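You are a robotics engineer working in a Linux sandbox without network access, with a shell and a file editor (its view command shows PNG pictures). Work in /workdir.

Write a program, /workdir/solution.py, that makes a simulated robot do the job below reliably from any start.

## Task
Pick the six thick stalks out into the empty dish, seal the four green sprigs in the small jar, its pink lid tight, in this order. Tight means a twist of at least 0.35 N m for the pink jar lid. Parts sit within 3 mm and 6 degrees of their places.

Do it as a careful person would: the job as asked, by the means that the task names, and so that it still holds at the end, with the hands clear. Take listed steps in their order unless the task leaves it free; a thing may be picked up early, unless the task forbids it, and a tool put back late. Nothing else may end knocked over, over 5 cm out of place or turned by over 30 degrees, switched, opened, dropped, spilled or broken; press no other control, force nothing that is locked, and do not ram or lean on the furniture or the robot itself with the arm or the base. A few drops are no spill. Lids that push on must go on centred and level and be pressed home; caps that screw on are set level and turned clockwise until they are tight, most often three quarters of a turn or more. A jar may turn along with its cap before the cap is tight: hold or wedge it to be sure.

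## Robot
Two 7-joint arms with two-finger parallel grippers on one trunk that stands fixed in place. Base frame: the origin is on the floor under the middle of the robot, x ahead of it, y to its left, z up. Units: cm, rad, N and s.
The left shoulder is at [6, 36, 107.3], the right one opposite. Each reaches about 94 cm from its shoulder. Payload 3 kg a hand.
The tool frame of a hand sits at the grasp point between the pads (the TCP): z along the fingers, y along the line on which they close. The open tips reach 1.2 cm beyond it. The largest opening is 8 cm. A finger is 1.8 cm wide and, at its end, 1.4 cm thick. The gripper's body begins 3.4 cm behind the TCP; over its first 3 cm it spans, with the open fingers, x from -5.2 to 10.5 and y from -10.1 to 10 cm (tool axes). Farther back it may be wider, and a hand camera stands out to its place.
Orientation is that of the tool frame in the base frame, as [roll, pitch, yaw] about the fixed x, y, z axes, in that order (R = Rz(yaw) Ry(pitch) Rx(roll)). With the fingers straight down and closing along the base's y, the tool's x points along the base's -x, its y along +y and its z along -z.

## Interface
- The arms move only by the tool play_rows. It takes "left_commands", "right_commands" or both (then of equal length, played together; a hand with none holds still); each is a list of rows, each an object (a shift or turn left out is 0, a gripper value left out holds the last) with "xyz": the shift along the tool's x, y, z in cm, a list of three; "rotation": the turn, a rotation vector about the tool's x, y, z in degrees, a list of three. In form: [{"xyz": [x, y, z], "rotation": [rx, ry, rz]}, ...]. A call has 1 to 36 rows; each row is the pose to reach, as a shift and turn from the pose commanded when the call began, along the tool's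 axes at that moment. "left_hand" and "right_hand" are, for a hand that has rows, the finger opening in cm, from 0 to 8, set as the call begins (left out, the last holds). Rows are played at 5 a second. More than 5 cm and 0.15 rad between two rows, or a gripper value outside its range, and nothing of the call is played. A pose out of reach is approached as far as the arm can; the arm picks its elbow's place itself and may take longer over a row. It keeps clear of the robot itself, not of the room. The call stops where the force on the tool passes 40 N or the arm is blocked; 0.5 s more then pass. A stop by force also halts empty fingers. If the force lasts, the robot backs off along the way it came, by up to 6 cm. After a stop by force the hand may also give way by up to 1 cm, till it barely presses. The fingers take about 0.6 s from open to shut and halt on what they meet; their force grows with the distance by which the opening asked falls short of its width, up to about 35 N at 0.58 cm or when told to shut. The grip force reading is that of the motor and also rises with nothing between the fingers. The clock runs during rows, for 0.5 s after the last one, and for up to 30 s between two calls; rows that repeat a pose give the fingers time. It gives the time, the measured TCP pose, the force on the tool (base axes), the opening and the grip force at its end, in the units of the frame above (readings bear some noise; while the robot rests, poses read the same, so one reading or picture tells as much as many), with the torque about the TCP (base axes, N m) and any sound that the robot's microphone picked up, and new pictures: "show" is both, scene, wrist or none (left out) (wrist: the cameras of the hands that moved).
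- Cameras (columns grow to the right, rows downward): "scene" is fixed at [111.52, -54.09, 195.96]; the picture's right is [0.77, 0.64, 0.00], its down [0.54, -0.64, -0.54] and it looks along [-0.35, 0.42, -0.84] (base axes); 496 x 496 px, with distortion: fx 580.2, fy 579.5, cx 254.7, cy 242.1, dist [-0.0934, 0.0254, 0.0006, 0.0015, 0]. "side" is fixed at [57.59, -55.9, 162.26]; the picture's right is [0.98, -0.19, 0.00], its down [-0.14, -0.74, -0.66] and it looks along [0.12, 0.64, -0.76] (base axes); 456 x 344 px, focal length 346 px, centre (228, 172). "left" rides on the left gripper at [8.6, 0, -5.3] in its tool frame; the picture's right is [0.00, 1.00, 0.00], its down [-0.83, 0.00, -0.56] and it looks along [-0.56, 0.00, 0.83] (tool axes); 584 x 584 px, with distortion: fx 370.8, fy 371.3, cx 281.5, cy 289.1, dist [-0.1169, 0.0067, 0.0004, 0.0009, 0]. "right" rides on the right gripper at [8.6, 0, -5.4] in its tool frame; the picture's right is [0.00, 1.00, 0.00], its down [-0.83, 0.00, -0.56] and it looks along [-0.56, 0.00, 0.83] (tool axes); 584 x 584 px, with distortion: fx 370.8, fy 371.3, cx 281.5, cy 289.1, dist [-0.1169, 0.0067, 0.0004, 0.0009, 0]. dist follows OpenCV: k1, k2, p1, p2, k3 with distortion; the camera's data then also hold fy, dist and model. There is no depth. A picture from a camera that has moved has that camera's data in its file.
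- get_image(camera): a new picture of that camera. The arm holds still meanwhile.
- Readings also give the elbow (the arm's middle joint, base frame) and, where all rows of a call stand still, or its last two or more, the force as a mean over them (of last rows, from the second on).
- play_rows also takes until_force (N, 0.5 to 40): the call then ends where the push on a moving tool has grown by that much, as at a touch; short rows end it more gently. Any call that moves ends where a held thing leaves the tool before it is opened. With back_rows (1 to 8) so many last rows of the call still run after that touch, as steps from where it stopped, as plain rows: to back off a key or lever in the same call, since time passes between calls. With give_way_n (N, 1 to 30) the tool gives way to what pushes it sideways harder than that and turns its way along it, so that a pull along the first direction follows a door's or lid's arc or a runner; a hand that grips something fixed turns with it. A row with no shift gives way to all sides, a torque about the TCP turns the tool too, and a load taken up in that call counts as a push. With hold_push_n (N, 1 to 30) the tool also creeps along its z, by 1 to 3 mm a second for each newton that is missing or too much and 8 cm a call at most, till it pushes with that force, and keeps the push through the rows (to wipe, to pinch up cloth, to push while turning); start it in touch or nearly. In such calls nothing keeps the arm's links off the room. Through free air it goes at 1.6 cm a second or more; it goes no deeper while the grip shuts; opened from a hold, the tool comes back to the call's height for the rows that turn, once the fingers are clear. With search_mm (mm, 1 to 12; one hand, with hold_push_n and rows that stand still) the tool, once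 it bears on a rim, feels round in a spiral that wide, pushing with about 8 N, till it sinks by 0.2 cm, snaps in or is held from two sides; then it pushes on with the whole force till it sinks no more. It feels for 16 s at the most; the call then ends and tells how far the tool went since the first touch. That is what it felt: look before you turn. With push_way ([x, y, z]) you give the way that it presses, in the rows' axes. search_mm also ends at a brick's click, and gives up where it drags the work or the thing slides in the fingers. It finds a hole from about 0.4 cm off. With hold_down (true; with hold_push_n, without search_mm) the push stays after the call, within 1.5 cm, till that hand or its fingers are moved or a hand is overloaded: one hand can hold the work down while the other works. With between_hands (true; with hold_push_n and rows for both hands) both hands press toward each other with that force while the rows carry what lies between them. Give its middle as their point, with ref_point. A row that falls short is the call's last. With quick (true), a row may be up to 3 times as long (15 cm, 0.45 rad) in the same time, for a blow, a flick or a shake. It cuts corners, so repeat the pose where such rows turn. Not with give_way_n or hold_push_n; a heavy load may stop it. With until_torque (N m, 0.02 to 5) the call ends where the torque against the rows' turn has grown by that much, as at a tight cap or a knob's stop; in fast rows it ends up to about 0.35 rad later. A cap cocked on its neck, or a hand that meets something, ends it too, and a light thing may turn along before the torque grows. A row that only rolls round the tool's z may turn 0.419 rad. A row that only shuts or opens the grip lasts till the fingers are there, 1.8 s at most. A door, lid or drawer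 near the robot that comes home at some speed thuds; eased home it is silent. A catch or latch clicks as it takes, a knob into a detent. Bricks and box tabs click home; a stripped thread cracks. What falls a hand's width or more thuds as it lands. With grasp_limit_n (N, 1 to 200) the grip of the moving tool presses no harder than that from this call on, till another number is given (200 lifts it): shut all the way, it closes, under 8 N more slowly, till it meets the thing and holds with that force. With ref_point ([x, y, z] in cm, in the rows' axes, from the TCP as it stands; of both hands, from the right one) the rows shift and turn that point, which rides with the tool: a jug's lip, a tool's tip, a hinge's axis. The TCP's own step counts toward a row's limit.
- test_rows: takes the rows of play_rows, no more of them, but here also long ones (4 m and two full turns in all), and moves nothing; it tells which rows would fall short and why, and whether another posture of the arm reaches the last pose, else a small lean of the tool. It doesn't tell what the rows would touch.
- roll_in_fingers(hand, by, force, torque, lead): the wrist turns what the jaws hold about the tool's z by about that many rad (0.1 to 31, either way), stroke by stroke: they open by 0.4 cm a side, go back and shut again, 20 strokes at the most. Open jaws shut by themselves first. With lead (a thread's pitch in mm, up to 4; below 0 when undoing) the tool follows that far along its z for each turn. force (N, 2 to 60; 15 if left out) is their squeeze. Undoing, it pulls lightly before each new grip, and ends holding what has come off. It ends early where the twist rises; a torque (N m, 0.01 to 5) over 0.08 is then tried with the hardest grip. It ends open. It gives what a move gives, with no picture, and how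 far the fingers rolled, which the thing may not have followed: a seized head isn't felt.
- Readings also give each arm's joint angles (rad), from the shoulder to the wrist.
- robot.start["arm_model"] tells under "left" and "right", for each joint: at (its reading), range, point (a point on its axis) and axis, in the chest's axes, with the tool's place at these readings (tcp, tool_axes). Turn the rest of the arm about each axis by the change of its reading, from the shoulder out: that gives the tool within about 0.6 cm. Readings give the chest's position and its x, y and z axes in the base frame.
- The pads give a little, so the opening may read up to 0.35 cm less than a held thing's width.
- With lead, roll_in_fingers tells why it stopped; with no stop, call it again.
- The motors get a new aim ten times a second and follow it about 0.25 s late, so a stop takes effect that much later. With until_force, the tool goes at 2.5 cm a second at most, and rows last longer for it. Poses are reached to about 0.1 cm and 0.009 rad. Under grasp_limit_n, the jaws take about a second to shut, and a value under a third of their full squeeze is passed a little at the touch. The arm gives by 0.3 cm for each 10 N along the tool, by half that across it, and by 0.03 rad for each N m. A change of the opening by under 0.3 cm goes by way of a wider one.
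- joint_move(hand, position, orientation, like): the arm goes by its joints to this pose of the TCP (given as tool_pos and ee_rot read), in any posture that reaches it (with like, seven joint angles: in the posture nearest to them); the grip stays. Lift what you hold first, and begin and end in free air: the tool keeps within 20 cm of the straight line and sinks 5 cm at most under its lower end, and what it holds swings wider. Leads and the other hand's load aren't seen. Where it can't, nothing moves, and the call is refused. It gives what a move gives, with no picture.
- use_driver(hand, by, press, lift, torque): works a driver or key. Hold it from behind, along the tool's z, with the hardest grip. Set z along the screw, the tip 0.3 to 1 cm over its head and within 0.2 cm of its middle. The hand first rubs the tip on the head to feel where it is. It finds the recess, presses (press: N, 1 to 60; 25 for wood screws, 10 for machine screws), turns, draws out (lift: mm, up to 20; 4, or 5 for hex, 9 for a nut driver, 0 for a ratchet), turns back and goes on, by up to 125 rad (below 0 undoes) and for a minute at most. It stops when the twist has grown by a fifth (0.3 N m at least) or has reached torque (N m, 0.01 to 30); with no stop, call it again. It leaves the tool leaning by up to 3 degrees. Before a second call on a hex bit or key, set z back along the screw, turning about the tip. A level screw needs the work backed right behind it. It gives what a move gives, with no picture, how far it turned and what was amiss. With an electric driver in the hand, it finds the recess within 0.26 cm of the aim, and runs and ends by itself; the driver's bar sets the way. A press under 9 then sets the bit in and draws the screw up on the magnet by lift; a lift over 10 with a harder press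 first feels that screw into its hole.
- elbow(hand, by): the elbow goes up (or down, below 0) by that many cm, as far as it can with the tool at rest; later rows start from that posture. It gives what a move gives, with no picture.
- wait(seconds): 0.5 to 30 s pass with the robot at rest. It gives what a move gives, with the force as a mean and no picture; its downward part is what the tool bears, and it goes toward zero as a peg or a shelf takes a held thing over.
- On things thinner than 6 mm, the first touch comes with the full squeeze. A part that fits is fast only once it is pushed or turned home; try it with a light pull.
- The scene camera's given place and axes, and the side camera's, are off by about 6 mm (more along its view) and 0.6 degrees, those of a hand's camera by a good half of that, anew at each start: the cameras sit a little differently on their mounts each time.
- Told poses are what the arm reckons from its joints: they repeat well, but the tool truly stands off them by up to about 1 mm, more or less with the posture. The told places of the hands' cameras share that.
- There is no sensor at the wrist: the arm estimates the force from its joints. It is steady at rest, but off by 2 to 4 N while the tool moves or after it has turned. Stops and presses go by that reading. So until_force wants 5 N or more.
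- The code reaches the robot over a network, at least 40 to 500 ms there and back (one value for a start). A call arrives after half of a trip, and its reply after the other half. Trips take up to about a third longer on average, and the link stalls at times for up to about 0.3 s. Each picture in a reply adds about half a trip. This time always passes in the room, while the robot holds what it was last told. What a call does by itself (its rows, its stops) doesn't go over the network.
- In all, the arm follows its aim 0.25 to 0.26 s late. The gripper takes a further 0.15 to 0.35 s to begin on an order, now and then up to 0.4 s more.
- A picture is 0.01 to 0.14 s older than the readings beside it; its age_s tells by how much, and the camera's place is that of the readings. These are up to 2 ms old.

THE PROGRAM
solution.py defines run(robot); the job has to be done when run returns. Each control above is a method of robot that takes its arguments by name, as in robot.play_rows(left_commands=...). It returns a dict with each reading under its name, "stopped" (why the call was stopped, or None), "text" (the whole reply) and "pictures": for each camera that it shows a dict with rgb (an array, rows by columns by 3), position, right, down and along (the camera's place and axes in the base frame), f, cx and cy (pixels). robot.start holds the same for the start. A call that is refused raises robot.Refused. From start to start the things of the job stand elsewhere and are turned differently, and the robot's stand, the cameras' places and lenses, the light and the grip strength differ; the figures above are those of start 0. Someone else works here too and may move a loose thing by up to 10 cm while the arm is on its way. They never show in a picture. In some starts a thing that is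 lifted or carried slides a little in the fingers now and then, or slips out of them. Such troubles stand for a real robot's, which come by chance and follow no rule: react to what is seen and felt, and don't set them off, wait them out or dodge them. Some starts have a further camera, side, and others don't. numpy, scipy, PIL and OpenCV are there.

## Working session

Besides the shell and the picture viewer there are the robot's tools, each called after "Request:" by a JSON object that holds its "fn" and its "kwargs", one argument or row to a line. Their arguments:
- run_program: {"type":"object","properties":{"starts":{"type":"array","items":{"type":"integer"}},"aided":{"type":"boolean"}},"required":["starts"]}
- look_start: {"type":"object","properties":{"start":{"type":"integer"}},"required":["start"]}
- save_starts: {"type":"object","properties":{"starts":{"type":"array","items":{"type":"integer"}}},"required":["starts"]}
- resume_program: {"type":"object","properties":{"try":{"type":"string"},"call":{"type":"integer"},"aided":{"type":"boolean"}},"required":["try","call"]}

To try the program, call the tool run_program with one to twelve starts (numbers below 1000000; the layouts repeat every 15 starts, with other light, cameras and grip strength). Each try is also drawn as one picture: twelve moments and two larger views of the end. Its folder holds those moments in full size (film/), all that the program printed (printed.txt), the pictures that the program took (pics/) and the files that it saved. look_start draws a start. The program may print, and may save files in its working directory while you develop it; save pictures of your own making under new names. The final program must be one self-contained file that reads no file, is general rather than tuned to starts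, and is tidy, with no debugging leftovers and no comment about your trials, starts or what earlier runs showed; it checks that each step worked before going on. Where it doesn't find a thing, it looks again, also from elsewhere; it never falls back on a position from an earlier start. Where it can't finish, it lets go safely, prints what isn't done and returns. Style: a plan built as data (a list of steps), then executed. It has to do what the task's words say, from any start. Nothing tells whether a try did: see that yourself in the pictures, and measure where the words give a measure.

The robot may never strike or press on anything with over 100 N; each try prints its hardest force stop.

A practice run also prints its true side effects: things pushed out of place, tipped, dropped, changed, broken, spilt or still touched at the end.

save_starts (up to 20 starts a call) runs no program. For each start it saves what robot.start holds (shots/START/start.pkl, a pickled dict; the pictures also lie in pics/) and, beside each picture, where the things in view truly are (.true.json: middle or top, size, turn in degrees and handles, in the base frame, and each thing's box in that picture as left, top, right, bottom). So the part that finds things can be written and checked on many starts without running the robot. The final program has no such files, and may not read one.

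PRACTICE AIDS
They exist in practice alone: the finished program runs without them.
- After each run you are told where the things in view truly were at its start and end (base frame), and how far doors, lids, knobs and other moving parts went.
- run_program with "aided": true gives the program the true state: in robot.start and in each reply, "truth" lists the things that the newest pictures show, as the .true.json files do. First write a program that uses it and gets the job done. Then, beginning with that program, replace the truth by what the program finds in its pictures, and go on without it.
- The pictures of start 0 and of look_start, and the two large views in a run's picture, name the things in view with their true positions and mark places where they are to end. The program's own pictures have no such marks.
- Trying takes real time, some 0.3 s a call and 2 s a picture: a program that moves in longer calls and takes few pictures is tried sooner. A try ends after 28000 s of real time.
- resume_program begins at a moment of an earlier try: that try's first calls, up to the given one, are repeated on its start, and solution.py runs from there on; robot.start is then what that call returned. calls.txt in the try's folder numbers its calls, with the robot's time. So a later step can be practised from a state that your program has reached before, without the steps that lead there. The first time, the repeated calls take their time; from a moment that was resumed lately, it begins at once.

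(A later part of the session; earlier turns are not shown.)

```bash
cd /workdir && sed -n 1,420p src/h_job.py
```

```text
# ---------------------------------------------------------------- the job

class Job(Scout):
    """The steps of the job."""

    def __init__(self, robot):
        super().__init__(robot)
        self.jar_home = self.lid_level = self.lid_seat = None
        self.laid, self.misses, self.waiting = [], [], None

    def let_go(self):
        """Put whatever is held back where it was taken, and raise the hands."""
        for arm in self.out:
            if arm.holding:
                place, axes = arm.taken_at
                with suppress(Failed):
                    if norm(arm.place - place) > 0.5:
                        arm.travel(place + 12 * UP, axes, place[2] + 12)
                        arm.feel_down(place, 1.5)
                arm.release(arm.width + 0.8)
            arm.move(at_height(arm.place, max(arm.place[2], self.ceiling)), step=2)

    # ---- making room

    def slide(self, name, shift):
        """Slide the tray or the dish along one of its axes, with the open fingers against the inside of its rim."""
        pan, way = getattr(self.bench, name), shift / norm(shift)
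        rim = pan.centre + way * (abs(pan.axes @ way) @ pan.size[:2] / 2 - PAN_FLANGE)
        start = at_height(rim - 2.15 * way, pan.top + 0.55)
        end = start + at_height(1.15 * way + shift, 0)
        axes, pitch, _ = tilted(bearing(way) / DEG + np.array([0, 180]), range(-24, 25, 6), [0])
        ends = end - 1.2 * (axes[..., 2] + UP)
        cost = abs(pitch) / 10 + Obstacles(self.bench, end, pan).cost(ends, axes, 5)
        pose = min((best_pose([arm], ends, axes, 5, cost + arm.strain(ends + start - end, axes)) for arm in self.arms),
                   key=lambda pose: pose.cost + 0.3 * (pose.arm not in self.out))
        say("slide", name, shift, pose.cost) #DBG
        if pose.cost == np.inf:
            raise Failed(f"the {name} cannot be slid")
        self.go(pose.arm, pose.place + start - end, pose.axes, opening=pose.opening)
        pose.arm.lower(pose.place + start - end)
        pose.arm.follow([(pose.place, pose.axes), (pose.place - at_height(0.6 * way, 0), pose.axes)], step=0.3)
        self.place_pan(name, replace(pan, centre=pan.centre + shift))

    def slide_back(self, piece=None):
        """Undo the slides of the dish and the tray; given a piece, not those that give it room or that others bar."""
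        for name in ("dish", "tray"):
            pan = getattr(self.bench, name)
            for way in pan.ways:
                shift = -min(self.slid[name] @ way, 6.6) * way
                kept = piece and (max(pan.outside(piece.centre) + 0.5, -1) < pan.outside(piece.centre - way) < 16
                                  or self.in_the_way(name, shift))
                if self.slid[name] @ way > 1.4 and not kept:
                    self.locate_pan(name, self.nearest(pan.centre))
                    self.slide(name, shift)

    def restore_pans(self):
        """Slide the pans back, and see that they stand where they stood."""
        self.slide_back()
        for name in ("dish", "tray"):
            self.locate_pan(name, self.nearest(getattr(self.bench, name).centre))
        if max(map(norm, self.slid.values())) > 2.5:
            raise Failed("a pan is not back in its place")

    def free_slides(self, name, way):
        """The shifts, the least first, by which a pan can go this way without meeting anything or straying far."""
        pan, shifts = getattr(self.bench, name), []
        rim, normals = pan.outline()
        for length in np.arange(min(LONGEST_SLIDE[name] - self.slid[name] @ way, 6.6), 0.75, -1.1)[::-1]:
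            ahead = rim[normals @ way > 0.3] + (length + 0.3) * way
            if self.bench.tops(ahead, pan).max() > pan.table + 2.6:
                break
            shifts.append(length * way)
        return shifts

    def slides_away(self, name, piece):
        """The shifts, none among them, that take a pan away from a piece beside it."""
        pan = getattr(self.bench, name)
        if piece.floor > pan.table or pan.outside(piece.centre) > pan.size[2] * 2.4:
            return [np.zeros(2)]
        return [np.zeros(2)] + self.free_slides(name, max(pan.ways, key=lambda way: pan.outside(piece.centre - way)))

    def in_the_way(self, name, shift):
        """The pieces on the table that a pan would push along if it were slid so."""
        pan = getattr(self.bench, name)
        return [piece for piece in self.bench.pieces if piece.floor == pan.table and piece.score > 0.5 and shift.any()
                and pan.outside(piece.spine[:, :2] - shift).min() < piece.width / 2 - PAN_WALL]

    def clear_and_slide(self, name, shift, piece):
        """Slide a pan for the sake of a piece, having first put the other pieces in its way into the tray."""
        bench, way, goal = self.bench, shift / norm(shift), self.slid[name] + shift
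        others, outer, self.waiting = self.in_the_way(name, shift), self.waiting, piece
        bench.pieces.append(piece)
        try:
            for other in others:
                self.put_down(other, self.pick(other, bench.tray.centre))
        finally:
            bench.pieces, self.waiting = [other for other in bench.pieces if other is not piece], outer
        self.slide(name, min((goal - self.slid[name]) @ way, 6.6) * way)

    def sweep(self, pan):
        """Run the shut fingers along the inside of a pan's walls, so that a stalk that leans there falls flat."""
        corners = (np.divide(pan.size[:2], 2) - 3.7) * [(1, 1), (-1, 1), (-1, -1), (1, -1)]
        corners = at_height(pan.centre + corners @ pan.axes, pan.table + 0.45 * pan.size[2])
        axes, pitch, _ = tilted(pan.yaw / DEG + np.arange(0, 360, 90), (-12, 0, 12), [0])
        obstacles = Obstacles(self.bench, pan.centre, pan, 28)
        for side in zip(corners, np.roll(corners, -1, 0)):
            way = np.linspace(*side, 9)[:, None] - 1.2 * axes[..., 2]
            cost = abs(pitch) / 10 + np.max([obstacles.cost(places, axes, 0) for places in way], 0)
            pose = min((best_pose([arm], way[0], axes, 0, cost + arm.strain(way[-1], axes)) for arm in self.arms),
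                       key=lambda pose: pose.cost)
            say("sweep", *side, pose.cost) #DBG
            if pose.cost < np.inf:
                self.go(pose.arm, pose.place, pose.axes, opening=0)
                with suppress(Failed):
                    pose.arm.lower(pose.place)
                    pose.arm.lower(pose.place + side[1] - side[0])

    def draw_near(self, name):
        """Slide a pan a little toward the robot, unless that would push a piece along."""
        way = min(getattr(self.bench, name).ways, key=lambda way: way @ self.bench.tray.axes[0])
        shifts = [shift for shift in self.free_slides(name, way)[:3] if not self.in_the_way(name, shift)]
        if shifts:
            self.slide(name, shifts[-1])

    def uncover(self):
        """Sweep the pans, and draw them toward the robot to show what lies under their far flanges."""
        self.slide_back()
        for name in self.slid:
            self.locate_pan(name, self.nearest(getattr(self.bench, name).centre))
            self.sweep(getattr(self.bench, name))
            self.draw_near(name)

    def drag(self, piece, shift, pose, stroke, depth=0.13):
        """Draw a piece along the floor, under the shut fingertips or ahead of the parted ones."""
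        self.go(pose.arm, pose.place, pose.axes, opening=pose.opening)
        level = pose.arm.feel_down(pose.place, 0.8) or 0.0
        say("drag", shift, pose.opening, pose.cost, level) #DBG
        start = pose.place + UP * (min(level, 0.3) + 0.08 if pose.opening else min(level, 0.5) - depth)
        pose.arm.follow([(place, pose.axes) for place in (start, start + stroke, start + stroke + UP)], step=0.25)
        piece.centre = piece.centre + shift

    def scrape(self, piece):
        """Drag a piece off the tray's wall, once a nudge has set that wall beside the tips. Returns whether it did."""
        bench, middle, inset = self.bench, self.bench.tray.centre, -self.bench.tray.outside(piece.centre)
        way = max(bench.tray.ways, key=lambda way: bench.tray.outside(piece.centre - way))
        if not 2 < inset < 3.7:
            return False
        if way @ bench.tray.axes[0] < -0.5:
            self.draw_near("tray")
            piece.centre = piece.centre + bench.tray.centre - middle
        axes = tilted(bearing(way) / DEG + np.array([0, 180]), range(-9, 10, 3), [0])[0]
        places = at_height(piece.centre + max(3 - inset, 0) * way, piece.floor + piece.width) - 1.2 * axes[..., 2]
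        cost = Obstacles(replace(bench, pieces=[]), piece.centre, bench.tray).cost(places, axes, 0)
        pose = best_pose(self.arms, places, axes, 0, cost + 12 * abs(axes[:, :2, 2] @ way - 0.05))
        say("scrape", inset, way, pose.cost) #DBG
        if pose.cost == np.inf:
            raise Failed(f"a {piece.kind} at the tray's wall is out of reach")
        clear, nudge = (pose.place + at_height(gap * way, 0.85) for gap in (0.8, -0.36))
        self.go(pose.arm, clear, pose.axes, opening=0)
        pose.arm.lower(clear)
        pose.arm.follow([(nudge, pose.axes), (clear, pose.axes)], step=0.2)
        self.drag(piece, 4 * way, pose, at_height(4 * way, 0), 0.28 if piece.kind == "stalk" else 0.1)
        return True

    def make_room(self, piece, cost, handicap):
        """Slide a pan, set the jar aside or drag the piece if that gives a better grasp. Returns whether it did."""
        def bother(remedy):
            tray, dish, jar, drag = remedy
            others = self.in_the_way("tray", tray) + self.in_the_way("dish", dish)
            return (1.5 * jar + 0.6 * drag.any() + sum(0.5 * s.any() + 0.1 * norm(s) for s in (tray, dish, drag))
                    + tray.any() * ramp(norm(self.slid["tray"] + tray), 4.5, 6.5) + sum(np.inf if self.waiting else 0.6 for _ in others))

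        bench, best = self.bench, None
        drags = [length * heading(bench.tray.yaw + k * np.pi / 4) for length in (2.5, 5) for k in range(8)]
        outward = piece.centre - bench.tray.centre
        drags = [np.zeros(2)] + [drag for drag in drags if norm(outward + drag) < norm(outward) + 1.2]
        for remedy in sorted(itertools.product(self.slides_away("tray", piece), self.slides_away("dish", piece),
                                               {False, norm(piece.centre - bench.jar) < 14}, drags), key=bother)[1:140]:
            tray, dish, jar, drag = remedy
            total = bother(remedy)
            changed = replace(bench, tray=replace(bench.tray, centre=bench.tray.centre + tray),
                              dish=replace(bench.dish, centre=bench.dish.centre + dish), jar=None if jar else bench.jar)
            if total < cost and drag.any():
                total += 0.5 * plan_drag(changed, piece, drag, self.arms)[0].cost
            if total < cost:
                total += plan_grasp(changed, replace(piece, centre=piece.centre + drag), self.arms, handicap).cost
            if total < cost:
                cost, best = total, remedy
        if best is None:
            return False
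        tray, dish, jar, drag = best
        say("remedy", *best, cost) #DBG
        if jar:
            self.set_jar_aside(piece.centre)
        for name, shift in (("tray", tray), ("dish", dish)):
            if shift.any():
                self.clear_and_slide(name, shift, piece)
        if not (jar or tray.any() or dish.any()):
            self.drag(piece, drag, *plan_drag(bench, piece, drag, self.arms))
        return True

    def spot_for_jar(self, merit):
        """The free place beside the tray that has the most merit, a function of its room and its position."""
        bench, arm = self.bench, self.nearest(self.bench.jar)
        grid = Grid(bench.tray.centre, (20, 54), 0.3, bench.tray.yaw)
        room = ndimage.distance_transform_edt(bench.tops(grid.xy, bench.jar) == 0) * grid.cell
        beyond = (grid.xy - grid.centre) @ grid.axes[0]
        free = (room > 4.0) & (beyond > -7) & (arm.slack(at_height(grid.xy, bench.table + 6), FINGERS_DOWN) > 1.5)
        if not free.any():
            raise Failed("there is no free place for the jar")
        return grid.xy[free][merit(room[free], grid.xy[free]).argmax()]

    def set_jar_aside(self, avoid):
        """Carry the open jar, upright, to a roomy place well away from avoid."""
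        bench, arm = self.bench, self.nearest(self.bench.jar)
        height = bench.table + JAR_HEIGHT - 2.4
        self.locate_jar(arm)
        spot = self.spot_for_jar(lambda room, xy: np.minimum(room, 9) + np.minimum(norm(xy - avoid), 14)
                                 - 0.25 * norm(xy - bench.jar))
        if self.jar_home is None:
            self.jar_home = bench.jar
        say("move jar", bench.jar, spot) #DBG
        self.take_round(plan_upright(bench, at_height(bench.jar, height), 8, [arm], bench.jar), JAR_RADIUS, 20)
        self.stand_jar(arm, spot, height)
        self.locate_jar(arm)

    def take_round(self, pose, radius, force):
        """Grip the jar or the lid from above."""
        if pose.cost == np.inf:
            raise Failed("there is no room for the hand")
        self.go(pose.arm, pose.place, pose.axes, opening=pose.opening)
        pose.arm.lower(pose.place)
        if abs(pose.arm.grip(force) - 2 * radius) > 0.5:
            raise Failed("the fingers did not close on the jar or its lid")

    def leave_round(self, arm):
        """Let go of the standing jar or its lid. A dip wipes it off a pad, till the lid is seen clear of both."""
        grid, aside = Grid((0, 0), (2, 4.2), 0.05), 0.0
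        arm.release(8)
        for _ in range(4):
            place = arm.place + aside * arm.axes[:, 1]
            arm.follow([(goal, arm.axes) for goal in (arm.place - 0.6 * UP, place - 0.6 * UP, place)], step=0.2)
            pink = arm.picture().in_hand("pink", grid, 0) > 0.4
            aside = grid.xy[pink, 1].mean() if pink.mean() > 0.3 else 0.0
            say("aside", aside, pink.mean()) #DBG
            if abs(aside) < 0.6:
                break
        arm.move(at_height(arm.place, self.ceiling), step=1)

    def stand_jar(self, arm, spot, height):
        """Stand the held jar on the table, carrying it just high enough; height is that of the tool once it stands."""
        bench = self.bench
        pose = plan_upright(bench, at_height(spot, height), 8, [arm], bench.jar)
        way = np.linspace(arm.place[:2], spot, 40)[:, None] + 4 * heading(np.arange(12) * np.pi / 6)
        above = height + max(bench.tops(way, bench.jar).max() - bench.table, 1) + 1.2
        arm.travel(at_height(spot, above), pose.axes, above)
        if arm.feel_down(at_height(spot, height), 1.0) is None:
            raise Failed("the jar did not meet the table")
        self.leave_round(arm)
        bench.jar = spot

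    # ---- stalks and sprigs

    def missed(self, piece):
        return sum(piece.distance(xy) < 0.6 for xy in self.misses)

    def pick(self, piece, goal):
        """Take a piece, by choice with the arm that reaches the goal. Returns the grasp."""
        def handicap(arm):
            return 0.8 * ramp(norm(goal - arm.shoulder[:2]), 78, 92)

        self.bench.pieces = [other for other in self.bench.pieces if other is not piece]
        for bearable in (1.7 - 1.2 * self.missed(piece), 2.6, 3.6, 4.5, np.inf):
            piece, views = self.inspect(piece)
            self.bench.pieces = [other for other in self.bench.pieces if not piece.matches(other)]
            grasp = plan_grasp(self.bench, piece, self.arms, handicap)
            say("  plan", grasp.dbg) #DBG
            if grasp.cost <= bearable or piece.floor > self.bench.table + 1:
                break
            if not (self.make_room(piece, grasp.cost + max(1.7 - bearable, 0), handicap)
                    or grasp.cost > 4.5 and self.scrape(piece)):
                break
        if grasp.cost == np.inf:
            raise Failed(f"there is no room for the hand at a {piece.kind}")
        arm = grasp.arm
        self.go(arm, grasp.place, grasp.axes, opening=grasp.opening)
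        arm.lower(grasp.place + UP * (4 + piece.width))
        across = heading(piece.yaw + np.pi / 2) * (piece.kind == "stalk")
        shift = (self.sight_piece(piece, views + [arm.picture()] * 6).centre - piece.centre) @ across
        level = arm.feel_down(grasp.place + at_height(np.clip(shift, -0.25, 0.25) * across, 0), piece.width + 0.6)
        say("  touch", level) #DBG
        arm.move(at_height(arm.place, grasp.place[2] + max(level or 0, -0.4) + grasp.lift))
        width = arm.grip(10, 0.28 if piece.kind == "stalk" else 1.55)
        say("  width", width, "litter", grasp.litter) #DBG
        if not (0.4 < width < 0.75 or 6 < width < 7.6 if piece.kind == "stalk" else 1.65 < width < 3.4):
            raise Failed(f"the fingers did not close on a {piece.kind} alone")
        arm.move(arm.place + UP * 5, step=1)
        return grasp

    def lay(self, grasp, pan, crowding):
        """Put the held piece down in a pan. Returns the points along it, or None if the arm does not reach."""
        pose = plan_laying(self.bench, pan, grasp, crowding)
        say("  lay", pose.place, np.round(pose.axes[2, :2] / DEG), pose.cost) #DBG
        if pose.cost == np.inf:
            return None
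        self.go(pose.arm, pose.place, pose.axes)
        pose.arm.lower(pose.place)
        pose.arm.release(pose.opening)
        pose.arm.move(pose.place + 4 * UP, step=1)
        return pose.place + grasp.load @ pose.axes.T

    def put_down(self, piece, grasp):
        """Put the held piece down on a bare part of the tray that both arms reach."""
        bench, arm = self.bench, grasp.arm
        views = self.locate_pan("tray", arm, self.look_round(arm, at_height(bench.tray.centre, bench.table), 27, 2))
        grid = Grid(bench.tray.centre, 17, 0.2)
        leaves = blur(fuse((view.sample(points, view.tint("tan") + view.tint("green"))[0], weight)
                           for view, points, weight in sightings(views, bench.pans, grid, 0.4))[0], 5)

        def crowding(load):
            slack = np.min([each.slack(load[:, 3], FINGERS_DOWN) for each in self.arms], 0)
            return (4 * leaves[grid.cells(load)].mean(1) + 0.3 * np.maximum(2 - slack, 0)
                    + ramp(bench.tray.outside(load[:, 3]), -7, -5))

        load = self.lay(grasp, bench.tray, crowding)
        if load is None:
            raise Failed("the tray is out of reach")
        bench.pieces.append(replace(piece, centre=load[3, :2], yaw=bearing(load[6] - load[0]), score=1.0,
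                                    floor=bench.table + PAN_FLOOR, put_down=piece.put_down + 1))

    def into_dish(self, grasp):
        """Lay a held stalk across the dish, apart from the others. Returns whether the arm reaches that far."""
        def crowding(load):
            askew = np.sin(bearing(load[:, 6] - load[:, 0]) - self.bench.dish.yaw)
            slot = wrap((load[:, 3, :2] - self.bench.dish.centre) @ self.bench.dish.axes[1], 2.2)
            return (0.8 * abs(askew) + 0.2 * abs(slot)
                    + sum(3 * ramp(stalk.distance(load).min(1), 1.8, 0.6) for stalk in self.laid))

        self.locate_pan("dish", grasp.arm)
        return self.lay(grasp, self.bench.dish, crowding) is not None

    def into_jar(self, grasp):
        """Let a held sprig go in the jar's mouth. Returns whether the arm reaches that far."""
        bench, arm = self.bench, grasp.arm
        axes, pitch, _ = tilted(range(0, 360, 15), range(-24, 25, 6), [0])
        lowest = (gripper_points(arm.width + 1) @ axes[:, 2].T).min(0)
        places = at_height(bench.jar - (axes @ grasp.load[3])[:, :2], bench.table + JAR_HEIGHT + 0.35 - lowest)
        swing = abs(arm.twist(places, yaw_and_lean(axes)[0]) - arm.twist(arm.place, arm.yaw))
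        pose = best_pose([arm], places, axes, arm.width + 1, abs(pitch) / 10 + 0.1 * swing)
        if pose.cost > 4:
            return False
        offset = pose.place - at_height(bench.jar, 0)
        self.locate_jar(arm)
        self.go(arm, at_height(bench.jar, 0) + offset, pose.axes)
        arm.lower(at_height(bench.jar, 0) + offset)
        arm.release(pose.opening)
        return True

    def count_in_dish(self, brought, closely):
        """How many of the stalks that were brought to the dish lie in it."""
        self.laid = self.stalks_in_dish(self.locate_pan("dish", self.out[0]))
        if closely or len(self.laid) != brought:
            middle = at_height(self.bench.dish.centre, self.bench.table)
            self.laid = self.stalks_in_dish(self.look_round(self.nearest(middle), middle, 23))
        return min(len(self.laid), brought)

    def bring(self, piece, vessel):
        """Take one piece toward its vessel. Returns whether it may have got there."""
        grasp = None
        try:
            self.slide_back(piece)
            grasp = self.pick(piece, vessel)
            among_leaves = piece.floor > self.bench.table and grasp.arm.width < 4 and piece.put_down < 2
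            deliver = self.into_dish if piece.kind == "stalk" else self.into_jar
            leafy = among_leaves and (grasp.litter > 0.13 or self.carries_leaves(grasp.arm, piece.kind))
            if not leafy and deliver(grasp):
                return True
            self.put_down(piece, grasp)
            return False
        except Failed as why:
            say("SETBACK", why) #DBG
            dropped = grasp is not None and not grasp.arm.holding
            spot = grasp.arm.place[:2] if dropped else piece.centre
            self.misses.append(piece.centre)
            self.let_go()
            found = self.search(piece.kind, spot)
            return dropped and found < 1 and norm(spot - vessel) < 18

    def gather(self, kind, count):
        """Bring so many stalks into the dish, or so many sprigs into the jar."""
        def promise(piece):
            behind_tray = (piece.centre - bench.tray.centre) @ bench.tray.axes[0] > TRAY_SIZE[0] / 2
            return piece.score * 0.6 ** min(self.missed(piece) + behind_tray, 4)

        bench, unchecked, jar_view, known_misses = self.bench, False, None, len(self.misses)
        brought = done = surveys = 0
        for _ in range(4 * count + 8):
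            with suppress(Failed):
                if unchecked:
                    last = done + 1 == count
                    done = (self.count_in_dish(brought, last) if kind == "stalk"
                            else done + self.jar_gained(*jar_view, last))
                    unchecked = False
                if done >= count:
                    return
                piece = max((piece for piece in bench.pieces if piece.kind == kind), key=promise, default=None)
                if piece and (promise(piece) > 0.17 or len(self.misses) <= known_misses + surveys):
                    say("PIECE", done, describe(piece)) #DBG
                    unchecked = self.bring(piece, bench.dish.centre if kind == "stalk" else bench.jar)
                    brought, jar_view = brought + unchecked, self.jar_view
                elif surveys < 4:
                    known_misses, surveys = len(self.misses), surveys + 1
                    if surveys % 2 == 0:
                        self.uncover()
                    self.survey()
        raise Failed(f"only {done} of the {count} {kind}s are in place")

    def look_into_jar(self):
```

```bash
cd /workdir && sed -n 420,600p src/h_job.py; cat src/g_look.py
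```

```text
    def look_into_jar(self):
        self.locate_jar(self.nearest(self.bench.jar))

    # ---- the lid

    def feel_lid(self, arm):
        """Feel with the shut fingers how high over the table the lid on the jar sits."""
        place = at_height(self.bench.jar, self.bench.table + LID_SEATED + LID_HEIGHT + 1.2)
        self.go(arm, place, attitude(arm.yaw_for(place, arm.twist(place, arm.yaw))))
        arm.release(0)
        level = arm.feel_down(place, 1.8)
        arm.move(at_height(place, self.ceiling), step=2)
        say("lid height", level) #DBG
        if level is None:
            raise Failed("the lid is not on the jar")
        return LID_SEATED + level

    def take_lid(self, arm):
        bench = self.bench
        if bench.lid is None:
            self.survey()
        if bench.lid is None:
            raise Failed("the lid is not in sight")
        self.locate_jar(arm, 3)
        near, bench.lid = bench.lid, None
        bench.lid = self.locate_lid(arm, near, LID_HEIGHT)
        place = at_height(bench.lid, floor_at(bench.pans, bench.lid) + LID_GRIP)
        if plan_upright(bench, place, 7, [arm], bench.lid).cost > 1.5 and norm(bench.lid - bench.jar) < 14:
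            self.set_jar_aside(bench.lid)
            self.locate_jar(arm, 3)
        self.take_round(plan_upright(bench, place, 7, [arm], bench.lid), LID_RADIUS, 200)

    def lower_lid(self, arm):
        """Lower the held lid onto the jar's neck, feeling round if it lands on the rim, and let it settle."""
        bench = self.bench
        place = at_height(bench.jar, bench.table + LID_RESTING + LID_GRIP)
        self.go(arm, place, attitude(arm.yaw_for(place, arm.twist(place, arm.yaw))))
        found, score = find_mouth([arm.picture()], Grid(place, 5, 0.04), bench.table + JAR_HEIGHT, JAR_MOUTH)
        say("jar under lid", found - bench.jar, score) #DBG
        if norm(found - bench.jar) > 0.5:
            self.locate_jar(arm, 3)
            place[:2] = bench.jar
            self.go(arm, place, attitude(arm.yaw_for(place, 0)))
        for offset in [np.zeros(2), *(0.2 * heading(np.arange(5) * 4 * np.pi / 5))]:
            level = arm.feel_down(place + at_height(offset, 0), 1.5)
            say("lid on", level) #DBG
            if level is None:
                break
            if level < 0.45:
                self.leave_round(arm)
                return
            arm.move(at_height(arm.place, place[2] + 1.6), step=0.5)
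        raise Failed("the lid did not go onto the neck")

    def set_lid(self):
        """Set the lid level on the jar's neck, unless it lies there already."""
        bench, arm = self.bench, self.nearest(self.bench.jar)
        top = LID_RESTING + LID_HEIGHT
        views = self.look_round(arm, at_height(bench.jar, bench.table + top), 16, 2)
        if find_lid(views, bench.pans, Grid(bench.jar, 4.5, 0.15), top) is None:
            self.take_lid(arm)
            self.lower_lid(arm)
        self.lid_level, origin = self.feel_lid(arm), arm.taken_at
        if self.lid_level > LID_RESTING + 0.4:
            self.grip_lid(arm, 0)
            arm.taken_at = origin
            raise Failed("the lid does not sit level on the neck")
        bench.lid, self.lid_seat = None, self.lid_level - LID_RESTING + LID_SEATED

    def grip_lid(self, arm, twist):
        """Find the jar by its lid, and grip the lid with the wrist wound up by twist."""
        bench = self.bench
        bench.jar = self.locate_lid(arm, bench.jar, self.lid_level + LID_HEIGHT)
        place = at_height(bench.jar, bench.table + self.lid_level + LID_GRIP)
        self.take_round(Grasp(arm, place, attitude(arm.yaw_for(place, twist)), 7.6, 0), LID_RADIUS, 200)

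    def screw(self, arm, angle, **options):
        arm.follow([(arm.place - UP * LID_LEAD * part / (2 * np.pi), turn(-UP * part) @ arm.axes)
                    for part in np.linspace(0, angle, int(angle) + 2)[1:]], **options)

    def run_lid_down(self):
        """Turn the lid down till it is near its seat, pressing on it so that the table holds the jar."""
        arm = self.nearest(self.bench.jar)
        self.grip_lid(arm, np.pi)
        self.screw(arm, 270 * DEG, hold_push_n=22)
        self.leave_round(arm)
        self.lid_level = self.feel_lid(arm)
        if self.lid_level > self.lid_seat + 0.15:
            raise Failed("the lid is not yet near its seat")

    def meeting(self, helper):
        """The helper's pose, level and as near to the jar's place as it reaches, for holding the lifted jar."""
        between = np.mean([arm.shoulder[:2] for arm in self.arms], 0) + (56, 0)
        for xy in np.linspace(self.bench.jar, between, 30):
            way = heading(helper.azimuth(xy) - helper.outward * 55 * DEG)
            place, axes = at_height(xy, self.bench.table + 17), attitude(bearing(way), way * np.pi / 2)
            if helper.slack(place, axes) > 9:
                break
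        return place, axes

    def tighten(self, twist):
        """Lift the jar by its lid, hold it with the other hand, turn the lid up to twist (N m) and stand it down."""
        bench, arm = self.bench, self.nearest(self.bench.jar)
        helper, = (other for other in self.arms if other is not arm)
        self.grip_lid(arm, 100 * DEG)
        height, felt = arm.place[2], 0.0
        place, axes = self.meeting(helper)
        top, waiting = place + 5 * UP, place - 14 * axes[:, 2]
        behind = place - 26 * axes[:, 2] + 4 * UP, attitude(bearing(axes[:, 2]))
        self.use(arm, helper)
        helper.travel(*behind, self.ceiling, opening=8)
        try:
            helper.move(waiting, axes)
            arm.travel(top, attitude(arm.yaw_for(top, 100 * DEG)), height + 6)
            helper.move(place, axes, step=2)
            say("helper", helper.measured()[0] - place, helper.read("joint angles")) #DBG
            if abs(helper.grip(200) - 2 * JAR_RADIUS) > 0.5:
                raise Failed("the jar did not come along with its lid")
            rest, turned = helper.read("moment")[2], 0.0
            while felt < twist and turned < 220 * DEG:
                angle = (6 if felt < 0.15 else 3) * DEG
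                self.screw(arm, angle)
                felt, turned = abs(arm.reply[f"{helper.side}_moment"][2] - rest), turned + angle
                say("twist", turned / DEG, felt, arm.reply[f"{helper.side}_ft_force"], arm.read("moment")) #DBG
        finally:
            helper.release(8)
            helper.move(waiting, axes, step=2)
        home = bench.jar if self.jar_home is None else self.jar_home
        arm.move(at_height(top, height + 6))
        self.stand_jar(arm, self.spot_for_jar(lambda room, xy: -norm(xy - home)), height)
        helper.move(*behind)
        if felt < twist:
            raise Failed("the lid did not come tight")

    def check_jar(self):
        """See that the closed jar stands, and feel that its lid is down on its seat."""
        arm = self.nearest(self.bench.jar)
        self.bench.jar = self.locate_lid(arm, self.bench.jar, LID_SEATED + LID_HEIGHT)
        if self.feel_lid(arm) > self.lid_seat + 0.2:
            raise Failed("the lid is not on its seat")


# The steps: (what is done, by which method, with which arguments, in how many attempts at the most).
PLAN = [
    ("find the tray", Job.find_tray, {}, 2),
    ("find the things on the bench", Job.survey, {}, 3),
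    ("pick the six stalks into the dish", Job.gather, {"kind": "stalk", "count": 6}, 1),
    ("look into the empty jar", Job.look_into_jar, {}, 2),
    ("put the four sprigs into the jar", Job.gather, {"kind": "sprig", "count": 4}, 1),
    ("slide the tray and the dish back", Job.restore_pans, {}, 4),
    ("set the lid on the jar", Job.set_lid, {}, 4),
    ("run the lid down its thread", Job.run_lid_down, {}, 3),
    ("tighten the lid", Job.tighten, {"twist": 0.6}, 3),
    ("check the closed jar", Job.check_jar, {}, 2),
    ("take the hands away", Job.use, {}, 2),
]


def run(robot):
    job = Job(robot)
    for number, (name, step, arguments, attempts) in enumerate(PLAN):
        for _ in range(attempts):
            try:
                step(job, **arguments)
                break
            except Failed as why:
                print(f"Could not {name}: {why}.")
                with suppress(Failed):
                    job.let_go()
        else:
            print(f"Not done: {'; '.join(name for name, *_ in PLAN[number:])}.")
            return
    print("Done.")


# ---------------------------------------------------------------- looking the bench over

# First views from high up: (reach from the shoulder, degrees outward), in rounds.
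OVERVIEW = [[(42, 20), (48, 2), (55, -12), (61, -23)], [(50, 55), (55, 35), (61, 18)], [(40, -35), (50, -35), (61, -5)]]
# Views of the bench: (beyond the tray's middle, to its left, distance, turn of the hand, slant), angles in degrees.
SURVEY = ([(-8, left, 30, 0, 12) for left in (-30, -10, 10, 30)] + [(22, left, 32, 0, 28) for left in (30, 16, 2, -14)]
          + [(0, left, 20, 80, 15) for left in (-7, 7)] + [(13, left, 33, 165, -6) for left in (30, 10, -10, -30)]
          + [(0, left, 20, 165, 8) for left in (-7, 7)])
WIDER_SURVEY = [(beyond, left, 32, spin, 8) for left in (-44, 48) for beyond, spin in ((-6, 0), (8, 150))]


class Scout:
    """The robot's arms, and what their cameras have seen of the bench."""

    def __init__(self, robot):
        self.robot = robot
        self.arms = [Arm(robot, side) for side in ("left", "right")]
        self.out = list(self.arms)
        self.bench, self.jar_view, self.surveys = None, None, 0
        self.slid = {"tray": np.zeros(2), "dish": np.zeros(2)}

    @property
    def ceiling(self):
        return self.bench.table + TRAVEL_HEIGHT if self.bench else 0.0

    def nearest(self, xy):
        return min(self.arms, key=lambda arm: norm(xy[:2] - arm.shoulder[:2]))

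    def use(self, *arms):
        """Park whichever arm is not wanted over the bench."""
        for arm in self.out:
            if arm not in arms:
                azimuth = arm.azimuth(self.bench.tray.centre) + arm.outward * 58 * DEG
                place = at_height(arm.shoulder[:2] + 61 * heading(azimuth), self.bench.table + 38)
                arm.untangle(self.ceiling + 12)
                arm.travel(place, attitude(azimuth), place[2])
        self.out = list(arms)

    def go(self, arm, place, axes, **options):
        """Bring an arm over a place, no lower than the height at which it clears everything."""
        self.use(arm)
        arm.untangle(self.ceiling + 12)
        arm.travel(at_height(place, max(place[2], self.ceiling)), axes, self.ceiling, **options)

    def look(self, arm, target, distance, yaw, oblique, **options):
        self.go(arm, *arm.viewpoint(target, distance, yaw, oblique * DEG), **options)
        return arm.picture()

    def look_round(self, arm, target, distance, count=3):
        twists = np.linspace(-1, 1, count) * (count - 1) / count * np.pi
        return [self.look(arm, target, distance, arm.yaw_for(target, twist), 14)
                for twist in (twists if arm.twist(arm.place, arm.yaw) < 0 else -twists)]

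    def find_tray(self):
        """Look the bench over from high up, which also gives the table's height."""
        def hover(arm, reach, azimuth):
            way = heading(arm.outward * azimuth * DEG)
            place = arm.shoulder + at_height(reach * way, 13)
            arm.travel(place, attitude(bearing(way), -10 * DEG * way), place[2], opening=8)
            return arm

        views = []
        for arm in self.arms:
            hover(arm, *OVERVIEW[0][0])
        for stations in OVERVIEW:
            for arm in self.arms:
                views += [hover(arm, *station).picture() for station in stations]
                hover(arm, 35, 20)
            for table in itertools.islice(surfaces(calibrate(views)), 4):
                tray = find_pan(views, TRAY_SIZE, table, Grid((55, 0), (55, 95), 0.3))
                say("first table", table, tray and (tray.centre, tray.score)) #DBG
                if tray:
                    self.bench = Bench(tray.facing(bearing(tray.centre)))
                    return
        raise Failed("the tray is not in sight")

    def survey(self):
        """Look at the whole bench from near and find everything anew. Each repeat looks wider and from elsewhere."""
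        bench, again = self.bench, self.surveys
        self.surveys += 1
        middle = bench.tray.centre + min(again, 3) * heading(2.4 * again)
        views = []
        for arm in sorted(self.arms, key=lambda arm: arm not in self.out):
            for beyond, left, distance, spin, oblique in SURVEY + WIDER_SURVEY * (again > 0):
                xy = middle + np.dot((beyond, left), bench.tray.axes)
                if self.nearest(xy) is arm:
                    yaw = arm.azimuth(xy) - arm.outward * spin * DEG + 0.4 * np.sin(2.4 * again)
                    views.append(self.look(arm, at_height(xy, bench.table), distance, yaw, oblique, opening=8))
        if bench.dish is None:
            self.tune_cameras(views)
        coarse, medium, fine = (Grid(bench.tray.centre + 2 * bench.tray.axes[0], (29 if again else 21, 54), cell,
                                     bench.tray.yaw) for cell in (0.3, 0.12, 0.08))
        tray = find_pan(views, TRAY_SIZE, bench.table, coarse)
        dish = tray and find_pan(views, DISH_SIZE, bench.table, coarse, tray)
        jar, score = find_mouth(views, medium, bench.table + JAR_HEIGHT, JAR_MOUTH)
        say("survey", again, "table", bench.table, "tray", tray and (tray.centre, tray.score), "dish", dish and (dish.centre, dish.score), "jar", jar, score) #DBG
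        if not dish or score < 0.25:
            raise Failed("the tray, the dish or the jar is not in sight")
        bench.dish, bench.jar = bench.dish or dish, jar
        self.place_pan("tray", tray)
        self.place_pan("dish", dish)
        bench.lid = find_lid(views, bench.pans, medium, LID_HEIGHT)
        bench.pieces = self.loose("stalk", views, fine) + self.loose("sprig", views, medium)
        say(" ".join(describe(p) for p in bench.pieces)) #DBG
        bench.clutter = self.map_clutter(views)

    def tune_cameras(self, views):
        """Refine the cameras' mounts and the table's height, and take the bare table as grey."""
        tray = self.bench.tray
        tray.table = next(surfaces(calibrate(views)), tray.table)
        around = Grid(tray.centre, (16, 30), 0.5, tray.yaw).xy
        around = at_height(around[tray.outside(around) > 3], tray.table)[None]
        for camera in {view.camera for view in views}:
            samples = [view.sample(around, view.chroma()) for view in views if view.camera is camera]
            camera.cast = camera.cast + np.median(np.concatenate([chroma[ok] for chroma, ok in samples]), 0)

    def map_clutter(self, views):
        """The tops of the things that are no part of the job. The open glass jar shows by its mouth alone."""
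        bench, tray = self.bench, self.bench.tray
        grid = Grid(tray.centre + 10 * tray.axes[0], (26, 56), 0.4, tray.yaw)
        known = [(grid.xy - tray.centre) @ tray.axes[0] < -TRAY_SIZE[0] / 2]
        known += [pan.outside(grid.xy) < 1.5 for pan in bench.pans]
        known += [norm(grid.xy - centre) < 4 for centre in (bench.jar, bench.lid) if centre is not None]
        known += [piece.distance(grid.xy) < piece.width / 2 + 1 for piece in bench.pieces if piece.score > 0.5]
        tops = find_clutter(views, bench.table, grid, ~np.any(known, 0))
        behind = Grid(tray.centre + 25 * tray.axes[0], (12, 40), 0.12, tray.yaw)
        glass, score = find_mouth(views, behind, bench.table + BIG_JAR_HEIGHT, BIG_JAR_MOUTH)
        say("big jar", glass, score) #DBG
        if score > 0.27:
            tops[norm(grid.xy - glass) < BIG_JAR_RADIUS + 0.6] = bench.table + BIG_JAR_HEIGHT + 0.5
        return grid, tops

    def loose(self, kind, views, grid):
        """The pieces of a kind on the grid that are not yet in their vessel."""
        bench = self.bench
        if kind == "sprig":
            return find_sprigs(views, bench.pans, grid, bench.jar)
        return [stalk for rim in (None, *bench.pans) for stalk in find_stalks(views, bench.pans, grid, rim)
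                if bench.dish.outside(stalk.centre) > -2]

    def search(self, kind, xy):
        """Find the pieces of a kind around a place anew. Returns how many more of them lie there than were known."""
        def near(piece):
            return piece.kind == kind and norm(piece.centre - xy[:2]) < 12.5

        bench = self.bench
        views = self.look_round(self.nearest(xy), at_height(xy, bench.table), 26)
        found = list(filter(near, self.loose(kind, views, Grid(xy, 16, 0.08))))
        gain = sum(piece.score > 0.4 for piece in found) - sum(piece.score > 0.4 for piece in filter(near, bench.pieces))
        bench.pieces = [piece for piece in bench.pieces if not near(piece)] + found
        say("search", xy, gain, " ".join(describe(p) for p in found)) #DBG
        return gain

    def place_pan(self, name, pan):
        """Note a pan's new place; what lies in it has gone along. A long shift is taken to be someone else's doing."""
        was = getattr(self.bench, name)
        shift = pan.centre - was.centre
        for piece in self.bench.pieces:
            if piece.floor > pan.table and was.outside(piece.centre) < 0.6:
                piece.centre = piece.centre + shift
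        self.slid[name] = self.slid[name] + shift * (norm(shift) < 7)
        setattr(self.bench, name, pan.facing(was.yaw))

    def locate_pan(self, name, arm, views=None):
        """Find the tray or the dish again. Returns the views that show it."""
        bench, pan = self.bench, getattr(self.bench, name)
        target = at_height(pan.centre, pan.top)
        views = views or [self.look(arm, target, pan.size[1] + 3, arm.yaw, 12)]
        found, score = fit_pan(views, pan, 0.15)
        say("  ", name, found.centre, found.yaw / DEG, score) #DBG
        if score < 0.58:
            views = self.look_round(arm, target, 36)
            found = find_pan(views, pan.size, pan.table, Grid(target, 34, 0.3), bench.tray if name == "dish" else None)
            say("  refound", found and (found.centre, found.yaw / DEG, found.score)) #DBG
        if not found:
            raise Failed(f"the {name} is not in sight")
        self.place_pan(name, found)
        return views

    def locate_jar(self, arm, count=1):
        """Find the open jar again, from so many sides. Returns how far it is from where it was."""
        bench, was, top = self.bench, self.bench.jar, self.bench.table + JAR_HEIGHT
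        mouth = at_height(was, top)
        for _ in range(3):
            views = self.look_round(arm, mouth, 15, count) if count > 1 else [self.look(arm, mouth, 15, arm.yaw, 20)]
            found, score = find_mouth(views, Grid(mouth, 5, 0.04), top, JAR_MOUTH)
            say("jar", found, score, error("sample jar", found)) #DBG
            if score > 0.09 and norm(found - mouth[:2]) < 0.7:
                bench.jar, self.jar_view = found, (arm, views[0])
                return norm(found - was)
            views = self.look_round(arm, at_height(was, top), 28, 4)
            mouth = at_height(find_mouth(views, Grid(was, 16, 0.1), top, JAR_MOUTH)[0], top)
        raise Failed("the jar is not in sight")

    def locate_lid(self, arm, xy, height):
        """Find the lid near a place, its top this high over the table."""
        bench = self.bench
        for distance in (20, 32, 20, 20):
            views = self.look_round(arm, at_height(xy, bench.table + height), distance, 2 if distance == 20 else 3)
            found = find_lid(views, bench.pans, Grid(xy, 16, 0.15), height)
            if found is not None and norm(found - xy) < 1.5 and distance == 20:
                say(error("pink jar lid", found)) #DBG
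                return found
            xy = xy if found is None else found
        raise Failed("the lid is not in sight")

    def sight_piece(self, piece, views):
        """The piece as these views show it, near where it is thought to lie."""
        found = [other for other in self.loose(piece.kind, views, Grid(piece.centre, 7, 0.06, piece.yaw))
                 if piece.matches(other)]
        note_sighting(piece, views) #DBG
        if not found:
            raise Failed(f"no {piece.kind} lies there")
        say("  sight", describe(found[0])) #DBG
        return found[0]

    def inspect(self, piece):
        """Look at a piece from close by, and at the vessels that stand near it."""
        bench, arm = self.bench, self.nearest(piece.centre)
        if norm(piece.centre - bench.jar) < 18:
            self.locate_jar(arm)
        views = self.look_round(arm, at_height(piece.centre, piece.floor), 19, 2 if piece.score > 0.7 else 3)
        for name in ("tray", "dish"):
            if abs(getattr(bench, name).outside(piece.centre)) < 6:
                self.locate_pan(name, arm, views)
        return self.sight_piece(piece, views), views

    def stalks_in_dish(self, views):
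        dish = self.bench.dish
        stalks = find_stalks(views, self.bench.pans, Grid(dish.centre, np.divide(dish.size[:2], 2), 0.08, dish.yaw))
        say("  in dish", np.array([stalk.score for stalk in stalks])) #DBG
        return [stalk for stalk in stalks if stalk.score > 0.42 and dish.outside(stalk.centre) < -2]

    def jar_gained(self, arm, before, closely):
        """Whether a sprig has come into the jar since the arm took that view of it, and not to lie beside it."""
        bench = self.bench
        self.go(arm, *before.tool_pose)
        change = green_change(before, arm.picture(), bench.jar, bench.table + 2.5)
        moved = self.locate_jar(arm) > 0.7
        say("  jar change", change, moved) #DBG
        if change > 1.2 and not (closely or moved):
            return True
        return self.search("sprig", bench.jar) < 1 and (change > 1.2 or moved)

    def carries_leaves(self, arm, kind):
        """Whether tan shows beside the held piece against two parts of the table beyond the tray."""
        tray, grid = self.bench.tray, Grid((1, 0), (2.5, 1.5), 0.04)
        views = [self.look(arm, at_height(tray.centre + np.dot((1, left), tray.axes), tray.top), 18, tray.yaw, 38)
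                 for left in (-3, 3)]
        tan = np.min([view.in_hand("tan", grid, 0.8) for view in views], 0)
        leaves = ndimage.binary_opening((tan > 0.3) & (abs(grid.xy[..., 1]) > 0.4), iterations=3)
        say("  leaves", leaves.sum() * grid.cell ** 2) #DBG
        return leaves.sum() * grid.cell ** 2 > (0.22 if kind == "stalk" else 0.04)
```

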